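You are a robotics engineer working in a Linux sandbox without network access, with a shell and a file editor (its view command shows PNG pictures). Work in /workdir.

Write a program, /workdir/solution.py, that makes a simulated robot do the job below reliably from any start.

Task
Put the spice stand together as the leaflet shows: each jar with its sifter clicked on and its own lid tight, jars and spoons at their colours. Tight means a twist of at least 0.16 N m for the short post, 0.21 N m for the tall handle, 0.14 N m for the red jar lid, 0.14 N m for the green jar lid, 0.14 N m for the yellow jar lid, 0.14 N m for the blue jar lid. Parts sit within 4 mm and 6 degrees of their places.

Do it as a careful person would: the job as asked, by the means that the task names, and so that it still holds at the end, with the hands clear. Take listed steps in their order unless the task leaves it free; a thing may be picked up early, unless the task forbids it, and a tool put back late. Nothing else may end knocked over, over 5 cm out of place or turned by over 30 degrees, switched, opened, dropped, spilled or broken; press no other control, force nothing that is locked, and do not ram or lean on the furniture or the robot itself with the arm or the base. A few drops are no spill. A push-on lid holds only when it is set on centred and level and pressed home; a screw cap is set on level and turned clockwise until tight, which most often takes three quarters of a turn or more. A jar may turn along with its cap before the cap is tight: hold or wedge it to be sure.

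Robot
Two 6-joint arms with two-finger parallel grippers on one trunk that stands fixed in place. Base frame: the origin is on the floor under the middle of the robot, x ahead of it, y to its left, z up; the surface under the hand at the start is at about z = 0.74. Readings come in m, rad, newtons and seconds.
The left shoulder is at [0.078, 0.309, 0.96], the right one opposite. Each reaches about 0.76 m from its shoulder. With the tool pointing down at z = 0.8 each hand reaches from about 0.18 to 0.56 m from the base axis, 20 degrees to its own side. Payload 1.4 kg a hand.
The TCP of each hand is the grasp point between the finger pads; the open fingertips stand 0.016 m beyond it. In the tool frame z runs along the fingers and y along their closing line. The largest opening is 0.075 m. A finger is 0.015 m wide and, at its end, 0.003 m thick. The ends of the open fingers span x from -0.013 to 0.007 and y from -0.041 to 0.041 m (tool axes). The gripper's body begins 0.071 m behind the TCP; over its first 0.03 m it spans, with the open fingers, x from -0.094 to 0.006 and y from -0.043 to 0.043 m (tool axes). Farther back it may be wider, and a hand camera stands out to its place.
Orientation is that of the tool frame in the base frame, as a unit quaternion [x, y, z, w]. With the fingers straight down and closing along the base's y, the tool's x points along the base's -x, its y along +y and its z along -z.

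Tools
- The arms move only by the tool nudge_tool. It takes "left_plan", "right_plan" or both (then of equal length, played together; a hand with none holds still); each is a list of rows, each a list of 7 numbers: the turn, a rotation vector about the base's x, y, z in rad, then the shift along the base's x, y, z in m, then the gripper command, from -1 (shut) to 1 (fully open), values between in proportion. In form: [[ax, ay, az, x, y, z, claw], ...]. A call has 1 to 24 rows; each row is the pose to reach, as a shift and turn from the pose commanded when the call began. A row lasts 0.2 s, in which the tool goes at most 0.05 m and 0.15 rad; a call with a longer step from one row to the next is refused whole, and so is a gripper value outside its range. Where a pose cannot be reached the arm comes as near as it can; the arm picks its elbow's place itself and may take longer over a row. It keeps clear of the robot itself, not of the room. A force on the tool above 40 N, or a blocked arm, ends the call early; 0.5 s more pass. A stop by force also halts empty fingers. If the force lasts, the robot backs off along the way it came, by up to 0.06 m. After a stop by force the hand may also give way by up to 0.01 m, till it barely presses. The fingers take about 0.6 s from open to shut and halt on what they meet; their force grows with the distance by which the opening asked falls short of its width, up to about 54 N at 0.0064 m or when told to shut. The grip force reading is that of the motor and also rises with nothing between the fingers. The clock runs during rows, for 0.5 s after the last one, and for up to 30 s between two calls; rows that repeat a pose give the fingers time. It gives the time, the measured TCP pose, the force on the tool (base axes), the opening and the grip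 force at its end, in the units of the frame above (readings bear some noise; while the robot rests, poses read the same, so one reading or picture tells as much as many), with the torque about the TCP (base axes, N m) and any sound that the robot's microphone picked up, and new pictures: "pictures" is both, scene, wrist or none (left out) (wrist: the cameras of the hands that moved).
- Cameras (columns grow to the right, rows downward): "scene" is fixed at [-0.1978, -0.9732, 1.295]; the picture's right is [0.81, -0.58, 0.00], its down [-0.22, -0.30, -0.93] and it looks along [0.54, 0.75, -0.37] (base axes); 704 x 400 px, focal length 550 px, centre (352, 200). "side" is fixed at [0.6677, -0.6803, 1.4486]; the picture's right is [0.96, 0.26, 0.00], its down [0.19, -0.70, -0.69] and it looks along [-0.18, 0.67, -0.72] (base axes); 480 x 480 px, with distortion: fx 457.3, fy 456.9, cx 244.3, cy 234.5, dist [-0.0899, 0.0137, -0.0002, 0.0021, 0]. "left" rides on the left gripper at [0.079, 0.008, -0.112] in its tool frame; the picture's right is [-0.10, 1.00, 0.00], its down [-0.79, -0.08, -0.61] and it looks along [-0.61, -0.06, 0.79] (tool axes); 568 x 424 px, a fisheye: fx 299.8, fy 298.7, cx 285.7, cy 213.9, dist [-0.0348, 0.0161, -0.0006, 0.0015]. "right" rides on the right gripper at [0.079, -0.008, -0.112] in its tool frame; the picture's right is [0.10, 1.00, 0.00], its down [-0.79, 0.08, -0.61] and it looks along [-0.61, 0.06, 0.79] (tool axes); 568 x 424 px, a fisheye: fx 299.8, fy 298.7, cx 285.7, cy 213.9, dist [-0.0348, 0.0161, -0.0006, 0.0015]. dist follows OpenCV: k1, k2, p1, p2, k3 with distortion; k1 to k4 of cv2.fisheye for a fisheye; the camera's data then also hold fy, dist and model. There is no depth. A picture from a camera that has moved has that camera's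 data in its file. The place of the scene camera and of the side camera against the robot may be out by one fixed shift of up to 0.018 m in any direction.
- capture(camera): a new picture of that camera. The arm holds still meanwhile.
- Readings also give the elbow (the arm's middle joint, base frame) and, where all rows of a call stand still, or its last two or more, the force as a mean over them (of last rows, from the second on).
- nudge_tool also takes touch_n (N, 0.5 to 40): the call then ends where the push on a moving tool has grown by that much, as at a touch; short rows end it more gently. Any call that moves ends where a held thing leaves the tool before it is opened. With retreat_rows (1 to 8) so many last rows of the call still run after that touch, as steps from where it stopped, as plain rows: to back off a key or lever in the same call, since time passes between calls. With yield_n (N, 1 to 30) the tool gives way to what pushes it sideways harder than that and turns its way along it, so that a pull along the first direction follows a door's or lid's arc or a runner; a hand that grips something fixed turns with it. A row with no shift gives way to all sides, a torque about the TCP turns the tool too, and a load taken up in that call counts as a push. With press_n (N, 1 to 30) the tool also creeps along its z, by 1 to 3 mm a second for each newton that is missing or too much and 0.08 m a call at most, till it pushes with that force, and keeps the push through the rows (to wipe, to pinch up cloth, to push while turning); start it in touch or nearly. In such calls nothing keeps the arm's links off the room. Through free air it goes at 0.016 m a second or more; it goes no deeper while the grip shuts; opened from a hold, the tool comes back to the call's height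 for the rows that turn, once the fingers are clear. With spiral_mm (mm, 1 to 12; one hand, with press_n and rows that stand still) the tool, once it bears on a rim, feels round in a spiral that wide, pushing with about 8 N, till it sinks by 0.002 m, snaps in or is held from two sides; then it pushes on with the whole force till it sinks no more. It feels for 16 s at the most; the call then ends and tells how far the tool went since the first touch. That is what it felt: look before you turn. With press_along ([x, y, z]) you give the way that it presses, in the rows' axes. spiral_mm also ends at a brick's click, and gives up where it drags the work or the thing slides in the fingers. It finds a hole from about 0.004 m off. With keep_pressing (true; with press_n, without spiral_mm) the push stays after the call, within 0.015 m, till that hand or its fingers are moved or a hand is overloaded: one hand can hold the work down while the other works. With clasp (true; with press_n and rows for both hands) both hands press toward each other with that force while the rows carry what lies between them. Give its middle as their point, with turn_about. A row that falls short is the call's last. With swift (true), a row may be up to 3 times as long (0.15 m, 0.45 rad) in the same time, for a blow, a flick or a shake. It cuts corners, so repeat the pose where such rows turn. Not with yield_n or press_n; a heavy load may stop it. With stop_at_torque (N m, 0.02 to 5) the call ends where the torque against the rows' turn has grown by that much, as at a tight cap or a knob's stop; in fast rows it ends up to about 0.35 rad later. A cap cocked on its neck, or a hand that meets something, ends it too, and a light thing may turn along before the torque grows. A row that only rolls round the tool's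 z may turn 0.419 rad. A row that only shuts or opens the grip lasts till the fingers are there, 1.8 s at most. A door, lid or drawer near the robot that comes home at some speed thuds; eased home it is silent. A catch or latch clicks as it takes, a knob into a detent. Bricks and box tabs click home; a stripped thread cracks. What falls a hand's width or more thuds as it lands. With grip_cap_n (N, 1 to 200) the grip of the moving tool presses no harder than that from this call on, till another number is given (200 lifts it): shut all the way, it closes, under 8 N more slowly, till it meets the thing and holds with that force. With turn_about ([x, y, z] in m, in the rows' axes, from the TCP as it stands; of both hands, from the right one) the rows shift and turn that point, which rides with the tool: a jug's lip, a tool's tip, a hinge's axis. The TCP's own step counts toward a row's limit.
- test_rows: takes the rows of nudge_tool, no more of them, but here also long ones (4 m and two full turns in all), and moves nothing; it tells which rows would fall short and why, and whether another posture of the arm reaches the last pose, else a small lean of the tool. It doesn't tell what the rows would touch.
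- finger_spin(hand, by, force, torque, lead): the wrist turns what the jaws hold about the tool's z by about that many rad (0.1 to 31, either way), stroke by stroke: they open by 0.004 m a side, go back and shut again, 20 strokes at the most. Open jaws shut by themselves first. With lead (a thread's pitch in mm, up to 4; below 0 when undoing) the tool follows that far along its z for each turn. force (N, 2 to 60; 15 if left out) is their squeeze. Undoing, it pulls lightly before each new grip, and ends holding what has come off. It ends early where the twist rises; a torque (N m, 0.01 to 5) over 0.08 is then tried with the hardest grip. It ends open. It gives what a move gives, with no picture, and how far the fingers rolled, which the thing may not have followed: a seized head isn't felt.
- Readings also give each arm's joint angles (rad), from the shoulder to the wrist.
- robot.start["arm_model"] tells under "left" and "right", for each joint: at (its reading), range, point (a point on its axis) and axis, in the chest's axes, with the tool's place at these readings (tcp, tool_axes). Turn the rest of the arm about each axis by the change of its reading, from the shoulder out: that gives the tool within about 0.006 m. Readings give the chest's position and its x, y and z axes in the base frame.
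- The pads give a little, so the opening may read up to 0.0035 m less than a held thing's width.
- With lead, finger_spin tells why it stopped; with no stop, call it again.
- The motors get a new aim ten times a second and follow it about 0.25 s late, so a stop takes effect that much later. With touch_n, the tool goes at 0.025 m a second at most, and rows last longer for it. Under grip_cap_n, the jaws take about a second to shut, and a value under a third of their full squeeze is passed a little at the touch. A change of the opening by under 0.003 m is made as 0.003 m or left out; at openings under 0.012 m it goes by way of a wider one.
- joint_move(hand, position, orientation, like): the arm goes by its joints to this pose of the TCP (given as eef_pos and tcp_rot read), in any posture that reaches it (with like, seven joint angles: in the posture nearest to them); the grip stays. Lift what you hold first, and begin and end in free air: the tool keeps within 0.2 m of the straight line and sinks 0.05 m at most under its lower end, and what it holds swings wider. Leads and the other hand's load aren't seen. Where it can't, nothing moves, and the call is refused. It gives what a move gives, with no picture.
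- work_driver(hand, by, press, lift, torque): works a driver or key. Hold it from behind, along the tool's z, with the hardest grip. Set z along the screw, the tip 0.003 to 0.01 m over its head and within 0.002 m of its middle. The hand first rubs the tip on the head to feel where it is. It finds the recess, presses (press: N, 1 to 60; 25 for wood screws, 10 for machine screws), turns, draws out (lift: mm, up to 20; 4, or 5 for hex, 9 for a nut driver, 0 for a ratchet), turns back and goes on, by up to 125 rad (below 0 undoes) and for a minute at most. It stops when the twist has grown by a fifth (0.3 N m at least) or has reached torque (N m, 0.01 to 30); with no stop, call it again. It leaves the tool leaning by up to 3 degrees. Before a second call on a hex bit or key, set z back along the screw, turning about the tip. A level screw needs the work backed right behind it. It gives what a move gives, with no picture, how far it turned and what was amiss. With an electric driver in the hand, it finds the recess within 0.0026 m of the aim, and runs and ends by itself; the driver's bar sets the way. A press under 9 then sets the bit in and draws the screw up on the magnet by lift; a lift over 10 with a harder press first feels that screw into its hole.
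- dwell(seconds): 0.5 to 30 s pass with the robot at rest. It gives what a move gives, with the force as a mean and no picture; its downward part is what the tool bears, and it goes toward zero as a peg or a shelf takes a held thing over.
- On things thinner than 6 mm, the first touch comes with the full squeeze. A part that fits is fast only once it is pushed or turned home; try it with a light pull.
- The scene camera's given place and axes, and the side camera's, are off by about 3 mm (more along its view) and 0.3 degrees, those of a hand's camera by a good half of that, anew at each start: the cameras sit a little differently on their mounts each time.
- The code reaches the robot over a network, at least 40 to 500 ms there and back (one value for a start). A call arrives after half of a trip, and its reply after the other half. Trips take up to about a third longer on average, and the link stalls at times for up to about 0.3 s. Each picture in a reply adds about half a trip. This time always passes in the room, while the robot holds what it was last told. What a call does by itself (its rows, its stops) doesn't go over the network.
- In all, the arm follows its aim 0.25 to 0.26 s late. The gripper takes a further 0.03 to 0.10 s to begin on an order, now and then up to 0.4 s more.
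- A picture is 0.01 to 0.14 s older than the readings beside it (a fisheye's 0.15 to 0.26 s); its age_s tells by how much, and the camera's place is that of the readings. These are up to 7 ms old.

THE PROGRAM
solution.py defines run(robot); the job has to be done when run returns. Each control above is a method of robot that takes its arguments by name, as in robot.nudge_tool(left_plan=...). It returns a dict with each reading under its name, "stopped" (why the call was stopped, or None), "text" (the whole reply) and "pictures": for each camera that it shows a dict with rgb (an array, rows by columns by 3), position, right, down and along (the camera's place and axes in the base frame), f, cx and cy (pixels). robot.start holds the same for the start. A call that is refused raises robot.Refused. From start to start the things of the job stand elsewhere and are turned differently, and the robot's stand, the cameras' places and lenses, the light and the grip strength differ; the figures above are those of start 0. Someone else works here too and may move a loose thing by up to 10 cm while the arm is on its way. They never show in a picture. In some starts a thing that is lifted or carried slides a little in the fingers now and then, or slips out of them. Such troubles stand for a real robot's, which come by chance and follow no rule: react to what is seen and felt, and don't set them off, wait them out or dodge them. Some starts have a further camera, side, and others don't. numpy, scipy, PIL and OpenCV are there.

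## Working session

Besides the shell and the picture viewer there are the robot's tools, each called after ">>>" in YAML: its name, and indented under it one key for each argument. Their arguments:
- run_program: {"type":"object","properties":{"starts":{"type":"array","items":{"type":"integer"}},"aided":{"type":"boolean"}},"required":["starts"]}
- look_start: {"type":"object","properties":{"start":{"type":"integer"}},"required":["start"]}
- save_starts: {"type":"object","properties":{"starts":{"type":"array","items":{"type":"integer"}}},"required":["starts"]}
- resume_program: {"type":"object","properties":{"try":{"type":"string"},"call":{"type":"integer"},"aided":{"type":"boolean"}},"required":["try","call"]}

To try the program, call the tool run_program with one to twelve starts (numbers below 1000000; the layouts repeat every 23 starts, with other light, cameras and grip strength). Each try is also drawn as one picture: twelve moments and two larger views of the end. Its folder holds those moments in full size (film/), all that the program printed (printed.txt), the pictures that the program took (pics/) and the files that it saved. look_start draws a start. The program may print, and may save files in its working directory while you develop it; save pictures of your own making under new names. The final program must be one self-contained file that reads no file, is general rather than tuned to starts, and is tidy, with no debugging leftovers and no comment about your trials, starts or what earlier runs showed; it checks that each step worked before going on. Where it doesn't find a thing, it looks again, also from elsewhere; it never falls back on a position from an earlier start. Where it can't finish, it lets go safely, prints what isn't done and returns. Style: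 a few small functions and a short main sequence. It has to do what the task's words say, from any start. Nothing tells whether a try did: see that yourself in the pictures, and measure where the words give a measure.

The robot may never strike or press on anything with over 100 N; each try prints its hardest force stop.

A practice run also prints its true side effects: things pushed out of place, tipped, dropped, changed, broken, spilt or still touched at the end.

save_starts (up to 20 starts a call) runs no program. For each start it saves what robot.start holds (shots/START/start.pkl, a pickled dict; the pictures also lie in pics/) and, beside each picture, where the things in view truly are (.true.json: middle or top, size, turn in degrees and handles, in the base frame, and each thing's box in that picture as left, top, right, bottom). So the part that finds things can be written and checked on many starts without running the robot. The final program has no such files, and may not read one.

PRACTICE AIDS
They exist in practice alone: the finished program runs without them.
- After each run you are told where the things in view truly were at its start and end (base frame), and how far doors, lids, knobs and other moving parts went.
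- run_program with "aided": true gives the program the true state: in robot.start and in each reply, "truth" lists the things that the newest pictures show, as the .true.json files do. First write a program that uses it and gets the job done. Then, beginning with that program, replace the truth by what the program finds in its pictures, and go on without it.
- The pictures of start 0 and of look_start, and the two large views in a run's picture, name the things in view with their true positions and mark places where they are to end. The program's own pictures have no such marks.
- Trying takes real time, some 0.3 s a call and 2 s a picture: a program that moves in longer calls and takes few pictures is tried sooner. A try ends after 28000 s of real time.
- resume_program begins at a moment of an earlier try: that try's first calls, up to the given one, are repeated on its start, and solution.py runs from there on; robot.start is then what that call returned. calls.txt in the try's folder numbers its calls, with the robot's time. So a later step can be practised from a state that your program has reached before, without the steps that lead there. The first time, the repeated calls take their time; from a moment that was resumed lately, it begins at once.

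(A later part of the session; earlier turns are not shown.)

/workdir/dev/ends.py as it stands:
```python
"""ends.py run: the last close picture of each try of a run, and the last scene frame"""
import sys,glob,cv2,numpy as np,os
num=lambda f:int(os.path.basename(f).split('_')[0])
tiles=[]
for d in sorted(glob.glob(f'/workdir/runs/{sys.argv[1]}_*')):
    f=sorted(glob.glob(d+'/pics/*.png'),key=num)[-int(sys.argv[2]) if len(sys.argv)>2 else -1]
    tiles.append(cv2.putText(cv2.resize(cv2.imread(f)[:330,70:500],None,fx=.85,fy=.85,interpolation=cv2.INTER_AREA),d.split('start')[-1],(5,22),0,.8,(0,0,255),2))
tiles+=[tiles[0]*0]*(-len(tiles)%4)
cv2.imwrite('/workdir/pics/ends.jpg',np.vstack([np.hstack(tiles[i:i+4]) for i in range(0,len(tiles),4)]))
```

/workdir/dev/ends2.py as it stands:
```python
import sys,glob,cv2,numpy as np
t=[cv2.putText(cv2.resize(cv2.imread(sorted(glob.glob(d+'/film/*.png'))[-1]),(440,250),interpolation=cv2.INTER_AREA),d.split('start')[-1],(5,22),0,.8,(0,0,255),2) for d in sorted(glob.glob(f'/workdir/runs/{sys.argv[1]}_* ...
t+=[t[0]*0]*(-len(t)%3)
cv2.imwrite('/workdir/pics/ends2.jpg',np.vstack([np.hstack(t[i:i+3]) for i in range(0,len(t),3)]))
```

>>> run_program:
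  starts: [219,220,221,222,223,224,225,226,227,228]

```text
start 219: the program ran to its end; ended at 3795 s after 1969 calls; force stops 0; side effects: none; picture: runs/063_start219/film.png
truly, at the start (base frame, m): spice stand base middle [0.475, 0.009, 0.754], turned -37.0 degrees; holder plate middle [0.414, 0.244, 0.763], turned -45.0 degrees; paprika spice jar middle [0.418, -0.14, 0.785], turned -173.0 degrees; red measuring spoon middle [0.229, 0.006, 0.746], turned -127.0 degrees; sage spice jar middle [0.474, -0.213, 0.785], turned -72.0 degrees; green measuring spoon middle [0.241, 0.089, 0.746], turned -138.0 degrees; mustard spice jar middle [0.583, -0.086, 0.785], turned -18.0 degrees; yellow measuring spoon middle [0.265, 0.142, 0.745], turned -135.0 degrees; allspice spice jar middle [0.664, 0.095, 0.785], turned 134.0 degrees; blue measuring spoon middle [0.291, 0.181, 0.745], turned -140.0 degrees; short post middle [0.551, 0.218, 0.753], turned 90.0 degrees; tall handle middle [0.601, 0.15, 0.753], turned -17.0 degrees; white sifter middle [0.362, -0.084, 0.744], turned -83.0 degrees; red jar lid middle [0.686, -0.028, 0.75], turned 103.0 degrees; white sifter middle [0.32, 0.037, 0.744], turned 135.0 degrees; green jar lid middle [0.67, -0.128, 0.75], turned 146.0 degrees
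truly, at the end (base frame, m): spice stand base middle [0.424, 0.044, 0.754], turned -56.0 degrees; holder plate middle [0.423, 0.044, 0.807], turned -139.0 degrees; paprika spice jar middle [0.42, -0.005, 0.801], turned -125.0 degrees; red measuring spoon middle [0.377, 0.002, 0.812], turned -49.0 degrees; sage spice jar middle [0.473, 0.041, 0.801], turned 21.0 degrees; green measuring spoon middle [0.466, -0.005, 0.809], turned 42.0 degrees; mustard spice jar middle [0.427, 0.094, 0.801], turned -98.0 degrees; yellow measuring spoon middle [0.473, 0.087, 0.806], turned 132.0 degrees; allspice spice jar middle [0.372, 0.047, 0.801], turned 110.0 degrees; blue measuring spoon middle [0.379, 0.093, 0.804], turned -139.0 degrees; short post middle [0.424, 0.044, 0.786], turned 111.0 degrees; tall handle middle [0.424, 0.044, 0.853], turned -11.0 degrees; white sifter middle [0.427, 0.094, 0.845], turned 105.0 degrees; red jar lid middle [0.42, -0.005, 0.842], turned -87.0 degrees; white sifter middle [0.372, 0.047, 0.845], turned 78.0 degrees; green jar lid middle [0.473, 0.041, 0.842], turned -71.0 degrees
something has been moved
the right hand does not get where it should
The spice stand is put together.

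start 220: the program ran to its end; ended at 3328 s after 1724 calls; force stops 0; side effects: none; picture: runs/063_start220/film.png
truly, at the start (base frame, m): spice stand base middle [0.54, -0.037, 0.754], turned -78.0 degrees; holder plate middle [0.661, 0.17, 0.763], turned -97.0 degrees; paprika spice jar middle [0.364, -0.214, 0.785], turned -109.0 degrees; red measuring spoon middle [0.382, 0.195, 0.746], turned -176.0 degrees; sage spice jar middle [0.454, -0.189, 0.785], turned -86.0 degrees; green measuring spoon middle [0.437, 0.21, 0.746], turned 180.0 degrees; mustard spice jar middle [0.564, -0.193, 0.785], turned -98.0 degrees; yellow measuring spoon middle [0.49, 0.201, 0.745], turned 178.0 degrees; allspice spice jar middle [0.703, -0.209, 0.785], turned 154.0 degrees; blue measuring spoon middle [0.531, 0.223, 0.745], turned 178.0 degrees; short post middle [0.687, -0.032, 0.753], turned 17.0 degrees; tall handle middle [0.379, -0.099, 0.753], turned -140.0 degrees; white sifter middle [0.386, 0.069, 0.744], turned -3.0 degrees; red jar lid middle [0.567, -0.264, 0.75], turned 91.0 degrees; white sifter middle [0.449, 0.103, 0.744], turned 90.0 degrees; green jar lid middle [0.654, -0.286, 0.75], turned 147.0 degrees
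truly, at the end (base frame, m): spice stand base middle [0.439, -0.056, 0.754], turned -83.0 degrees; holder plate middle [0.438, -0.055, 0.807], turned -128.0 degrees; paprika spice jar middle [0.444, -0.105, 0.801], turned -150.0 degrees; red measuring spoon middle [0.401, -0.105, 0.812], turned -39.0 degrees; sage spice jar middle [0.487, -0.049, 0.801], turned -61.0 degrees; green measuring spoon middle [0.49, -0.095, 0.809], turned 52.0 degrees; mustard spice jar middle [0.433, -0.006, 0.801], turned -103.0 degrees; yellow measuring spoon middle [0.479, -0.002, 0.806], turned 143.0 degrees; allspice spice jar middle [0.388, -0.061, 0.801], turned -180.0 degrees; blue measuring spoon middle [0.385, -0.014, 0.804], turned -128.0 degrees; short post middle [0.439, -0.056, 0.786], turned 112.0 degrees; tall handle middle [0.439, -0.056, 0.853], turned 143.0 degrees; white sifter middle [0.487, -0.049, 0.845], turned -12.0 degrees; red jar lid middle [0.444, -0.105, 0.842], turned -99.0 degrees; white sifter middle [0.433, -0.006, 0.845], turned -9.0 degrees; green jar lid middle [0.487, -0.049, 0.842], turned -40.0 degrees
something has been moved
something has been moved
The spice stand is put together.

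start 221: the program ran to its end; ended at 3469 s after 1719 calls; force stops 0; side effects: none; picture: runs/063_start221/film.png
truly, at the start (base frame, m): spice stand base middle [0.515, -0.036, 0.754], turned -90.0 degrees; holder plate middle [0.697, 0.151, 0.763], turned -88.0 degrees; paprika spice jar middle [0.384, -0.194, 0.785], turned 5.0 degrees; red measuring spoon middle [0.359, 0.22, 0.746], turned -179.0 degrees; sage spice jar middle [0.38, -0.115, 0.785], turned -95.0 degrees; green measuring spoon middle [0.429, 0.218, 0.746], turned 175.0 degrees; mustard spice jar middle [0.502, -0.178, 0.785], turned 102.0 degrees; yellow measuring spoon middle [0.48, 0.205, 0.745], turned 178.0 degrees; allspice spice jar middle [0.619, -0.185, 0.785], turned -157.0 degrees; blue measuring spoon middle [0.57, 0.198, 0.745], turned -174.0 degrees; short post middle [0.742, -0.083, 0.753], turned -166.0 degrees; tall handle middle [0.375, 0.021, 0.753], turned 170.0 degrees; white sifter middle [0.368, 0.113, 0.744], turned 22.0 degrees; red jar lid middle [0.66, -0.297, 0.75], turned 3.0 degrees; white sifter middle [0.438, 0.106, 0.744], turned 107.0 degrees; green jar lid middle [0.709, -0.224, 0.75], turned 63.0 degrees
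truly, at the end (base frame, m): spice stand base middle [0.434, -0.066, 0.754], turned -92.0 degrees; holder plate middle [0.434, -0.067, 0.807], turned -133.0 degrees; paprika spice jar middle [0.435, -0.116, 0.801], turned -43.0 degrees; red measuring spoon middle [0.391, -0.112, 0.812], turned -43.0 degrees; sage spice jar middle [0.482, -0.066, 0.801], turned -127.0 degrees; green measuring spoon middle [0.481, -0.111, 0.809], turned 46.0 degrees; mustard spice jar middle [0.432, -0.016, 0.801], turned 111.0 degrees; yellow measuring spoon middle [0.48, -0.019, 0.806], turned 137.0 degrees; allspice spice jar middle [0.383, -0.069, 0.801], turned 95.0 degrees; blue measuring spoon middle [0.384, -0.022, 0.804], turned -133.0 degrees; short post middle [0.434, -0.066, 0.786], turned 43.0 degrees; tall handle middle [0.434, -0.066, 0.853], turned -131.0 degrees; white sifter middle [0.435, -0.116, 0.845], turned 68.0 degrees; red jar lid middle [0.435, -0.116, 0.842], turned -137.0 degrees; white sifter middle [0.432, -0.016, 0.845], turned -74.0 degrees; green jar lid middle [0.482, -0.066, 0.842], turned 171.0 degrees
something has been moved
the right arm did not arrive: stopped in row 11 (right hand): the held thing left the tool; the commanded pose is now the measured one
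The spice stand is put together.

start 222: the program ran to its end; ended at 3772 s after 1913 calls; force stops 0; side effects: none; picture: runs/063_start222/film.png
truly, at the start (base frame, m): spice stand base middle [0.537, 0.007, 0.754], turned 167.0 degrees; holder plate middle [0.665, 0.23, 0.763], turned -90.0 degrees; paprika spice jar middle [0.373, -0.13, 0.785], turned -117.0 degrees; red measuring spoon middle [0.368, 0.237, 0.746], turned 169.0 degrees; sage spice jar middle [0.474, -0.131, 0.785], turned -94.0 degrees; green measuring spoon middle [0.44, 0.256, 0.746], turned -176.0 degrees; mustard spice jar middle [0.555, -0.147, 0.785], turned 67.0 degrees; yellow measuring spoon middle [0.489, 0.255, 0.745], turned -177.0 degrees; allspice spice jar middle [0.711, -0.176, 0.785], turned 53.0 degrees; blue measuring spoon middle [0.55, 0.264, 0.745], turned 175.0 degrees; short post middle [0.397, -0.003, 0.753], turned 102.0 degrees; tall handle middle [0.717, -0.012, 0.753], turned -12.0 degrees; white sifter middle [0.379, 0.121, 0.744], turned -148.0 degrees; red jar lid middle [0.554, -0.219, 0.75], turned -3.0 degrees; white sifter middle [0.444, 0.155, 0.744], turned 90.0 degrees; green jar lid middle [0.629, -0.205, 0.75], turned 94.0 degrees
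truly, at the end (base frame, m): spice stand base middle [0.44, 0.059, 0.754], turned 157.0 degrees; holder plate middle [0.44, 0.058, 0.807], turned -141.0 degrees; paprika spice jar middle [0.434, 0.008, 0.801], turned -108.0 degrees; red measuring spoon middle [0.391, 0.018, 0.812], turned -51.0 degrees; sage spice jar middle [0.49, 0.053, 0.801], turned 18.0 degrees; green measuring spoon middle [0.481, 0.007, 0.809], turned 37.0 degrees; mustard spice jar middle [0.445, 0.108, 0.801], turned 7.0 degrees; yellow measuring spoon middle [0.492, 0.1, 0.806], turned 129.0 degrees; allspice spice jar middle [0.389, 0.063, 0.801], turned 43.0 degrees; blue measuring spoon middle [0.398, 0.11, 0.804], turned -142.0 degrees; short post middle [0.44, 0.059, 0.786], turned 50.0 degrees; tall handle middle [0.44, 0.059, 0.853], turned 17.0 degrees; white sifter middle [0.49, 0.053, 0.845], turned -123.0 degrees; red jar lid middle [0.434, 0.008, 0.842], turned -123.0 degrees; white sifter middle [0.434, 0.008, 0.845], turned 7.0 degrees; green jar lid middle [0.49, 0.053, 0.842], turned -99.0 degrees
the fingers missed the handle
something has been moved
the fingers missed the sifter
The spice stand is put together.

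start 223: the program ran to its end; ended at 3677 s after 1788 calls; force stops 0; side effects: none; picture: runs/063_start223/film.png
truly, at the start (base frame, m): spice stand base middle [0.352, 0.018, 0.754], turned -90.0 degrees; holder plate middle [0.466, 0.216, 0.763], turned -89.0 degrees; paprika spice jar middle [0.253, -0.139, 0.785], turned 15.0 degrees; red measuring spoon middle [0.227, 0.267, 0.746], turned 170.0 degrees; sage spice jar middle [0.318, -0.128, 0.785], turned -90.0 degrees; green measuring spoon middle [0.291, 0.25, 0.746], turned 176.0 degrees; mustard spice jar middle [0.458, -0.144, 0.785], turned -90.0 degrees; yellow measuring spoon middle [0.343, 0.27, 0.745], turned 178.0 degrees; allspice spice jar middle [0.583, -0.21, 0.785], turned 127.0 degrees; blue measuring spoon middle [0.418, 0.249, 0.745], turned -172.0 degrees; short post middle [0.498, 0.001, 0.753], turned -161.0 degrees; tall handle middle [0.547, -0.107, 0.753], turned -95.0 degrees; white sifter middle [0.225, 0.038, 0.744], turned 134.0 degrees; red jar lid middle [0.385, -0.177, 0.75], turned 104.0 degrees; white sifter middle [0.279, 0.139, 0.744], turned 165.0 degrees; green jar lid middle [0.461, -0.225, 0.75], turned 99.0 degrees
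truly, at the end (base frame, m): spice stand base middle [0.352, 0.019, 0.754], turned -94.0 degrees; holder plate middle [0.352, 0.019, 0.807], turned -32.0 degrees; paprika spice jar middle [0.402, 0.031, 0.801], turned 22.0 degrees; red measuring spoon middle [0.406, -0.015, 0.812], turned 58.0 degrees; sage spice jar middle [0.342, 0.067, 0.801], turned -162.0 degrees; green measuring spoon middle [0.387, 0.074, 0.809], turned 147.0 degrees; mustard spice jar middle [0.304, 0.009, 0.801], turned 0.0 degrees; yellow measuring spoon middle [0.297, 0.055, 0.806], turned -122.0 degrees; allspice spice jar middle [0.365, -0.029, 0.801], turned 167.0 degrees; blue measuring spoon middle [0.316, -0.037, 0.804], turned -31.0 degrees; short post middle [0.352, 0.019, 0.786], turned 62.0 degrees; tall handle middle [0.352, 0.019, 0.853], turned -142.0 degrees; white sifter middle [0.402, 0.031, 0.845], turned -105.0 degrees; red jar lid middle [0.402, 0.031, 0.842], turned -82.0 degrees; white sifter middle [0.365, -0.029, 0.845], turned -20.0 degrees; green jar lid middle [0.342, 0.067, 0.842], turned -171.0 degrees
the left arm did not arrive: stopped in row 5 (left hand): the held thing left the tool; the commanded pose is now the measured one
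The spice stand is put together.

start 224: the program ran to its end; ended at 3465 s after 1628 calls; force stops 0; side effects: none; picture: runs/063_start224/film.png
truly, at the start (base frame, m): spice stand base middle [0.386, -0.095, 0.754], turned -4.0 degrees; holder plate middle [0.605, 0.106, 0.763], turned -84.0 degrees; paprika spice jar middle [0.341, -0.229, 0.785], turned -17.0 degrees; red measuring spoon middle [0.323, 0.153, 0.746], turned -168.0 degrees; sage spice jar middle [0.439, -0.23, 0.785], turned -68.0 degrees; green measuring spoon middle [0.388, 0.157, 0.746], turned 178.0 degrees; mustard spice jar middle [0.519, -0.214, 0.785], turned -99.0 degrees; yellow measuring spoon middle [0.438, 0.158, 0.745], turned 178.0 degrees; allspice spice jar middle [0.644, -0.266, 0.785], turned -134.0 degrees; blue measuring spoon middle [0.48, 0.165, 0.745], turned 177.0 degrees; short post middle [0.598, -0.053, 0.753], turned -95.0 degrees; tall handle middle [0.634, -0.151, 0.753], turned 19.0 degrees; white sifter middle [0.319, 0.036, 0.744], turned 90.0 degrees; red jar lid middle [0.522, -0.282, 0.75], turned 90.0 degrees; white sifter middle [0.401, 0.062, 0.744], turned 89.0 degrees; green jar lid middle [0.567, -0.348, 0.75], turned 168.0 degrees
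truly, at the end (base frame, m): spice stand base middle [0.379, -0.096, 0.754], turned -30.0 degrees; holder plate middle [0.379, -0.096, 0.807], turned -141.0 degrees; paprika spice jar middle [0.374, -0.147, 0.801], turned -9.0 degrees; red measuring spoon middle [0.33, -0.135, 0.812], turned -51.0 degrees; sage spice jar middle [0.429, -0.1, 0.801], turned -141.0 degrees; green measuring spoon middle [0.42, -0.146, 0.809], turned 39.0 degrees; mustard spice jar middle [0.384, -0.045, 0.801], turned 25.0 degrees; yellow measuring spoon middle [0.431, -0.054, 0.806], turned 129.0 degrees; allspice spice jar middle [0.329, -0.091, 0.801], turned 169.0 degrees; blue measuring spoon middle [0.336, -0.043, 0.804], turned -140.0 degrees; short post middle [0.379, -0.096, 0.786], turned 100.0 degrees; tall handle middle [0.379, -0.096, 0.853], turned 158.0 degrees; white sifter middle [0.329, -0.091, 0.845], turned 30.0 degrees; red jar lid middle [0.374, -0.147, 0.842], turned 80.0 degrees; white sifter middle [0.374, -0.147, 0.845], turned -145.0 degrees; green jar lid middle [0.429, -0.1, 0.842], turned -56.0 degrees
The spice stand is put together.

start 225: the program ran to its end; ended at 3291 s after 1460 calls; force stops 0; side effects: none; picture: runs/063_start225/film.png
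truly, at the start (base frame, m): spice stand base middle [0.466, -0.08, 0.754], turned 92.0 degrees; holder plate middle [0.601, 0.12, 0.762], turned 101.0 degrees; paprika spice jar middle [0.311, -0.256, 0.785], turned 162.0 degrees; red measuring spoon middle [0.316, 0.145, 0.746], turned -172.0 degrees; sage spice jar middle [0.425, -0.253, 0.785], turned -27.0 degrees; green measuring spoon middle [0.382, 0.163, 0.746], turned -180.0 degrees; mustard spice jar middle [0.59, -0.158, 0.785], turned -87.0 degrees; yellow measuring spoon middle [0.438, 0.163, 0.745], turned 180.0 degrees; allspice spice jar middle [0.59, -0.23, 0.785], turned -91.0 degrees; blue measuring spoon middle [0.485, 0.165, 0.745], turned 180.0 degrees; short post middle [0.666, -0.069, 0.753], turned 101.0 degrees; tall handle middle [0.334, -0.104, 0.753], turned -176.0 degrees; white sifter middle [0.314, 0.032, 0.744], turned 165.0 degrees; red jar lid middle [0.503, -0.243, 0.75], turned 105.0 degrees; white sifter middle [0.382, 0.067, 0.744], turned 80.0 degrees; green jar lid middle [0.702, -0.286, 0.75], turned -130.0 degrees
truly, at the end (base frame, m): spice stand base middle [0.453, -0.115, 0.754], turned 85.0 degrees; holder plate middle [0.453, -0.115, 0.807], turned 38.0 degrees; paprika spice jar middle [0.458, -0.066, 0.801], turned -132.0 degrees; red measuring spoon middle [0.503, -0.076, 0.812], turned 129.0 degrees; sage spice jar middle [0.402, -0.11, 0.801], turned 74.0 degrees; green measuring spoon middle [0.413, -0.064, 0.809], turned -141.0 degrees; mustard spice jar middle [0.447, -0.166, 0.801], turned -63.0 degrees; yellow measuring spoon middle [0.401, -0.156, 0.806], turned -52.0 degrees; allspice spice jar middle [0.502, -0.121, 0.801], turned -135.0 degrees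; blue measuring spoon middle [0.496, -0.168, 0.804], turned 38.0 degrees; short post middle [0.453, -0.115, 0.786], turned -144.0 degrees; tall handle middle [0.453, -0.115, 0.853], turned 89.0 degrees; white sifter middle [0.447, -0.166, 0.845], turned 85.0 degrees; red jar lid middle [0.458, -0.066, 0.842], turned -23.0 degrees; white sifter middle [0.402, -0.11, 0.845], turned 2.0 degrees; green jar lid middle [0.402, -0.11, 0.842], turned 31.0 degrees
the right arm did not arrive: stopped in row 6 (right hand): the held thing left the tool; the commanded pose is now the measured one
The spice stand is put together.

start 226: the program ran to its end; ended at 4461 s after 1894 calls; force stops 0; side effects: none; picture: runs/063_start226/film.png
truly, at the start (base frame, m): spice stand base middle [0.445, -0.014, 0.754], turned -45.0 degrees; holder plate middle [0.41, 0.237, 0.763], turned -50.0 degrees; paprika spice jar middle [0.443, -0.225, 0.785], turned -43.0 degrees; red measuring spoon middle [0.217, 0.022, 0.746], turned -147.0 degrees; sage spice jar middle [0.482, -0.167, 0.785], turned -63.0 degrees; green measuring spoon middle [0.246, 0.095, 0.746], turned -136.0 degrees; mustard spice jar middle [0.568, -0.104, 0.785], turned -32.0 degrees; yellow measuring spoon middle [0.265, 0.142, 0.745], turned -135.0 degrees; allspice spice jar middle [0.665, -0.063, 0.785], turned -59.0 degrees; blue measuring spoon middle [0.302, 0.176, 0.745], turned -141.0 degrees; short post middle [0.615, 0.003, 0.753], turned -5.0 degrees; tall handle middle [0.571, 0.123, 0.753], turned -40.0 degrees; white sifter middle [0.327, -0.068, 0.744], turned -131.0 degrees; red jar lid middle [0.658, -0.174, 0.75], turned 81.0 degrees; white sifter middle [0.319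, 0.034, 0.744], turned 137.0 degrees; green jar lid middle [0.749, -0.029, 0.75], turned -24.0 degrees
truly, at the end (base frame, m): spice stand base middle [0.41, -0.007, 0.754], turned -55.0 degrees; holder plate middle [0.411, -0.007, 0.807], turned -59.0 degrees; paprika spice jar middle [0.459, -0.018, 0.801], turned -83.0 degrees; red measuring spoon middle [0.444, -0.061, 0.812], turned 31.0 degrees; sage spice jar middle [0.422, 0.042, 0.801], turned -90.0 degrees; green measuring spoon middle [0.467, 0.027, 0.809], turned 121.0 degrees; mustard spice jar middle [0.361, 0.006, 0.801], turned -110.0 degrees; yellow measuring spoon middle [0.377, 0.05, 0.806], turned -149.0 degrees; allspice spice jar middle [0.398, -0.056, 0.801], turned -54.0 degrees; blue measuring spoon middle [0.353, -0.041, 0.804], turned -58.0 degrees; short post middle [0.41, -0.007, 0.786], turned 33.0 degrees; tall handle middle [0.41, -0.007, 0.853], turned -52.0 degrees; white sifter middle [0.459, -0.018, 0.845], turned 26.0 degrees; red jar lid middle [0.459, -0.018, 0.842], turned -146.0 degrees; white sifter middle [0.361, 0.006, 0.845], turned 65.0 degrees; green jar lid middle [0.422, 0.042, 0.842], turned 47.0 degrees
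the right arm did not arrive: stopped in row 5 (right hand): the held thing left the tool; the commanded pose is now the measured one
something has been moved
the right arm did not arrive: stopped in row 11 (right hand): the held thing left the tool; the commanded pose is now the measured one
the yellow spoon does not stand in its socket
The spice stand is put together.

start 227: the program ran to its end; ended at 3804 s after 1765 calls; force stops 0; side effects: none; picture: runs/063_start227/film.png
truly, at the start (base frame, m): spice stand base middle [0.464, -0.031, 0.754], turned 88.0 degrees; holder plate middle [0.665, 0.18, 0.763], turned -90.0 degrees; paprika spice jar middle [0.389, -0.179, 0.785], turned -29.0 degrees; red measuring spoon middle [0.368, 0.218, 0.746], turned 171.0 degrees; sage spice jar middle [0.46, -0.192, 0.785], turned -88.0 degrees; green measuring spoon middle [0.44, 0.2, 0.746], turned -177.0 degrees; mustard spice jar middle [0.649, -0.087, 0.785], turned -4.0 degrees; yellow measuring spoon middle [0.493, 0.209, 0.745], turned 178.0 degrees; allspice spice jar middle [0.734, -0.185, 0.785], turned 14.0 degrees; blue measuring spoon middle [0.549, 0.213, 0.745], turned -171.0 degrees; short post middle [0.75, -0.017, 0.753], turned -19.0 degrees; tall handle middle [0.634, 0.019, 0.753], turned -96.0 degrees; white sifter middle [0.378, 0.095, 0.744], turned -8.0 degrees; red jar lid middle [0.613, -0.164, 0.75], turned 105.0 degrees; white sifter middle [0.446, 0.109, 0.744], turned 91.0 degrees; green jar lid middle [0.573, -0.299, 0.75], turned -73.0 degrees
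truly, at the end (base frame, m): spice stand base middle [0.428, -0.05, 0.754], turned 91.0 degrees; holder plate middle [0.429, -0.05, 0.807], turned -129.0 degrees; paprika spice jar middle [0.435, -0.101, 0.801], turned -93.0 degrees; red measuring spoon middle [0.389, -0.099, 0.812], turned -39.0 degrees; sage spice jar middle [0.478, -0.046, 0.801], turned -112.0 degrees; green measuring spoon middle [0.48, -0.091, 0.809], turned 50.0 degrees; mustard spice jar middle [0.423, 0.0, 0.801], turned 23.0 degrees; yellow measuring spoon middle [0.471, 0.001, 0.806], turned 142.0 degrees; allspice spice jar middle [0.378, -0.055, 0.801], turned 14.0 degrees; blue measuring spoon middle [0.377, -0.008, 0.804], turned -130.0 degrees; short post middle [0.428, -0.05, 0.786], turned 72.0 degrees; tall handle middle [0.428, -0.05, 0.853], turned 175.0 degrees; white sifter middle [0.423, 0.0, 0.845], turned -133.0 degrees; red jar lid middle [0.435, -0.101, 0.842], turned -35.0 degrees; white sifter middle [0.378, -0.055, 0.845], turned 88.0 degrees; green jar lid middle [0.478, -0.046, 0.842], turned 63.0 degrees
something has been moved
something has been moved
something has been moved
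The spice stand is put together.

start 228: the program ran to its end; ended at 4055 s after 1737 calls; force stops 0; side effects: none; picture: runs/063_start228/film.png
truly, at the start (base frame, m): spice stand base middle [0.502, -0.02, 0.754], turned -86.0 degrees; holder plate middle [0.563, 0.178, 0.76], turned -3.0 degrees; paprika spice jar middle [0.392, -0.158, 0.785], turned -84.0 degrees; red measuring spoon middle [0.367, 0.198, 0.746], turned -173.0 degrees; sage spice jar middle [0.475, -0.199, 0.785], turned -137.0 degrees; green measuring spoon middle [0.429, 0.196, 0.746], turned 179.0 degrees; mustard spice jar middle [0.554, -0.181, 0.785], turned -99.0 degrees; yellow measuring spoon middle [0.504, 0.217, 0.745], turned -179.0 degrees; allspice spice jar middle [0.703, -0.049, 0.785], turned -4.0 degrees; blue measuring spoon middle [0.551, 0.22, 0.745], turned -179.0 degrees; short post middle [0.377, 0.016, 0.753], turned 75.0 degrees; tall handle middle [0.678, -0.121, 0.753], turned -74.0 degrees; white sifter middle [0.366, 0.101, 0.744], turned 89.0 degrees; red jar lid middle [0.558, -0.256, 0.75], turned 77.0 degrees; white sifter middle [0.444, 0.105, 0.744], turned 90.0 degrees; green jar lid middle [0.673, -0.198, 0.75], turned 179.0 degrees
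truly, at the end (base frame, m): spice stand base middle [0.436, -0.063, 0.754], turned -81.0 degrees; holder plate middle [0.436, -0.062, 0.807], turned -31.0 degrees; paprika spice jar middle [0.484, -0.05, 0.801], turned -152.0 degrees; red measuring spoon middle [0.49, -0.094, 0.812], turned 59.0 degrees; sage spice jar middle [0.423, -0.013, 0.801], turned -108.0 degrees; green measuring spoon middle [0.47, -0.006, 0.809], turned 149.0 degrees; mustard spice jar middle [0.387, -0.075, 0.801], turned -119.0 degrees; yellow measuring spoon middle [0.38, -0.028, 0.806], turned -121.0 degrees; allspice spice jar middle [0.449, -0.112, 0.801], turned -19.0 degrees; blue measuring spoon middle [0.402, -0.12, 0.804], turned -31.0 degrees; short post middle [0.436, -0.063, 0.786], turned 76.0 degrees; tall handle middle [0.436, -0.063, 0.853], turned 98.0 degrees; white sifter middle [0.449, -0.112, 0.845], turned 139.0 degrees; red jar lid middle [0.484, -0.05, 0.842], turned -137.0 degrees; white sifter middle [0.423, -0.013, 0.845], turned -30.0 degrees; green jar lid middle [0.423, -0.013, 0.842], turned -97.0 degrees
The spice stand is put together.
```

```bash
cd /workdir && timeout 100 python3 dev/ends.py 063 3; timeout 60 python3 dev/ends2.py 063; md5sum solution.py; grep -n "open(\|pickle\|truth\|imwrite\|np.save" solution.py
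```

```text
894a5b962f696fe2129ff3e04f0dc6ba  solution.py
```

View /workdir/pics/ends.jpg

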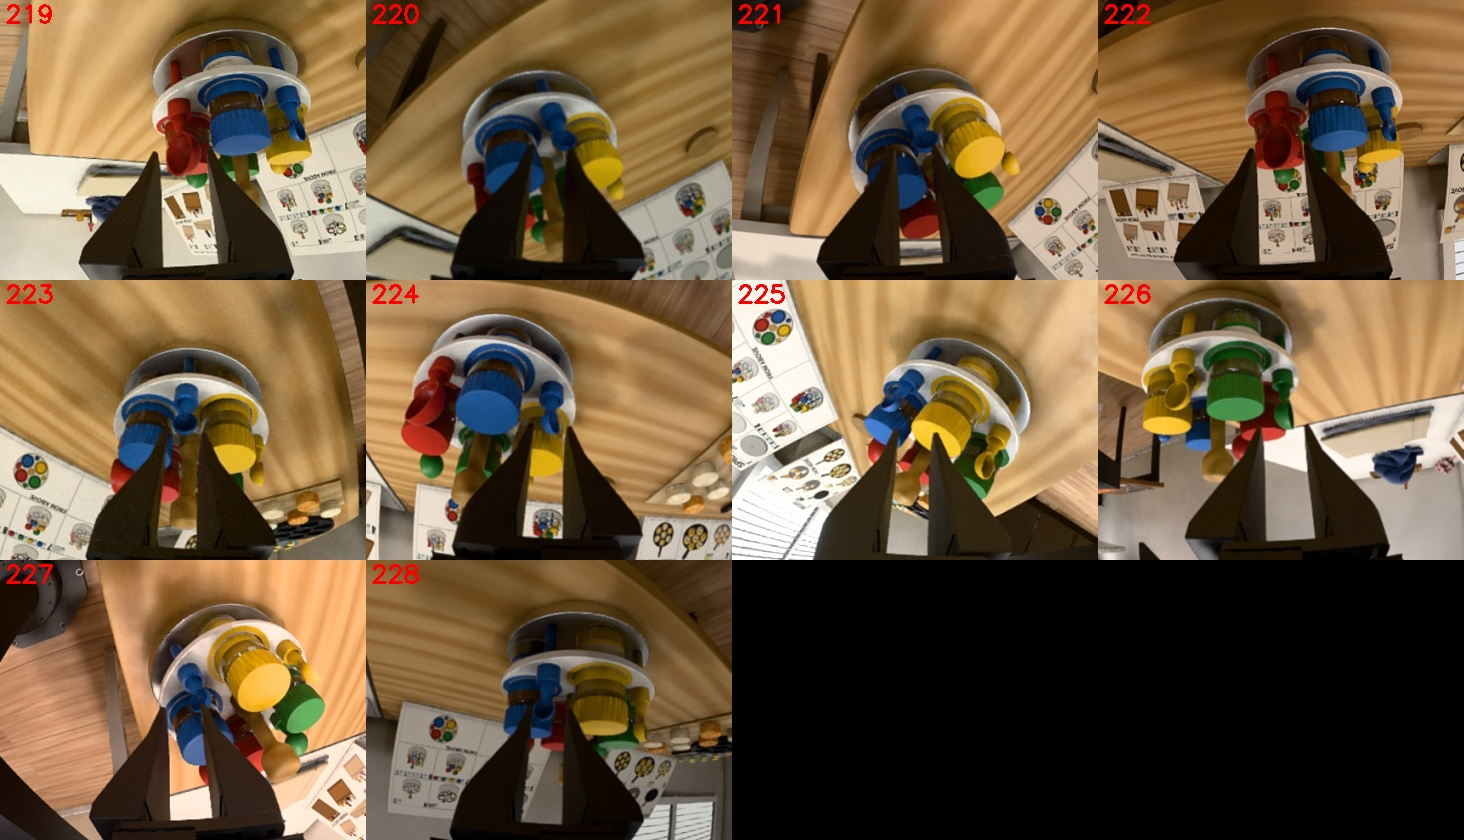

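View /workdir/pics/ends2.jpg

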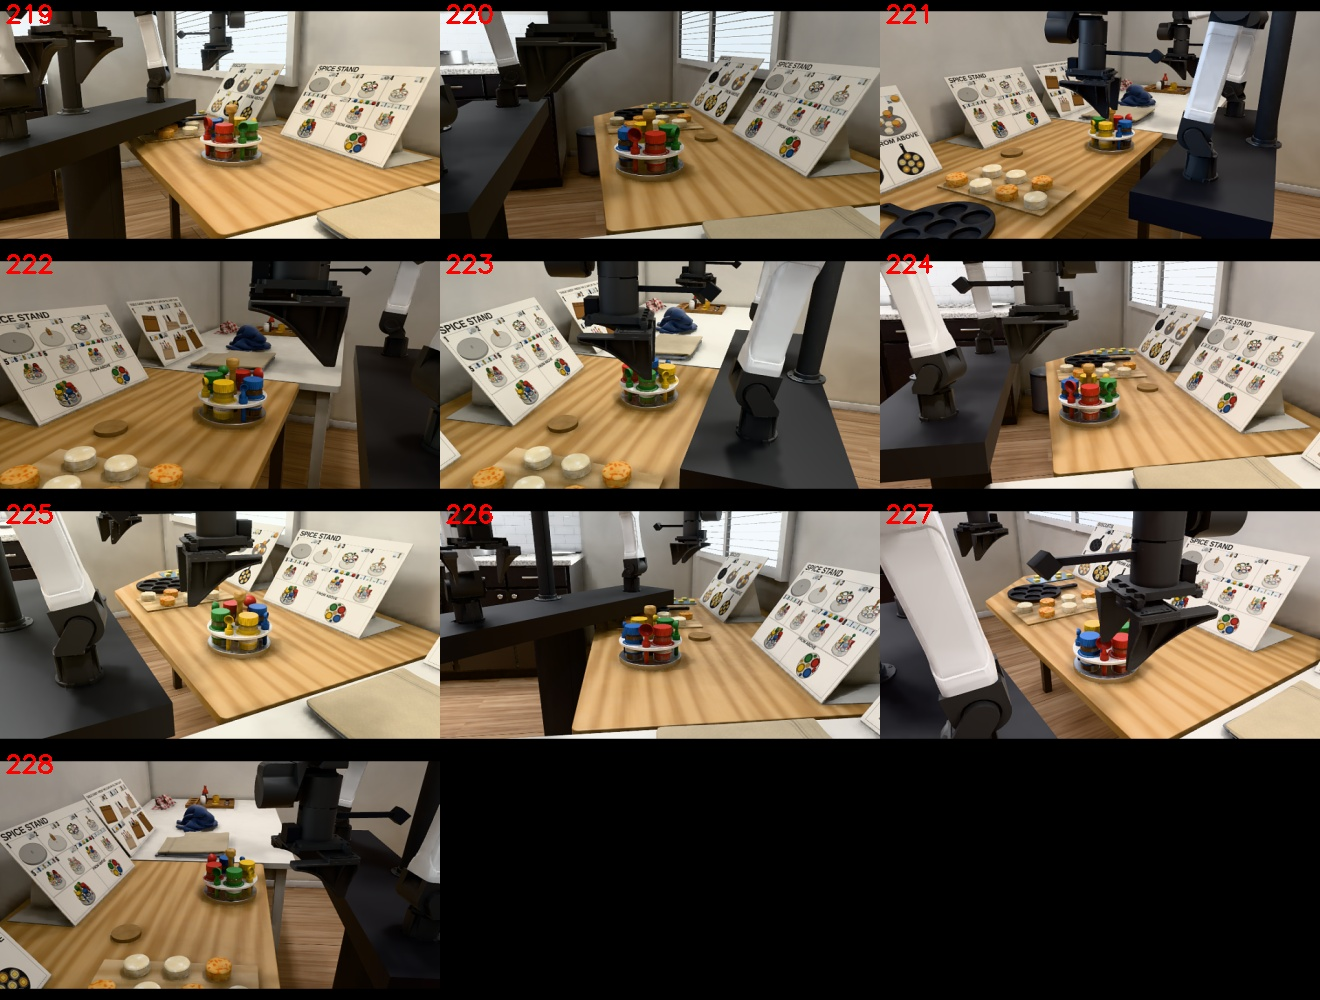

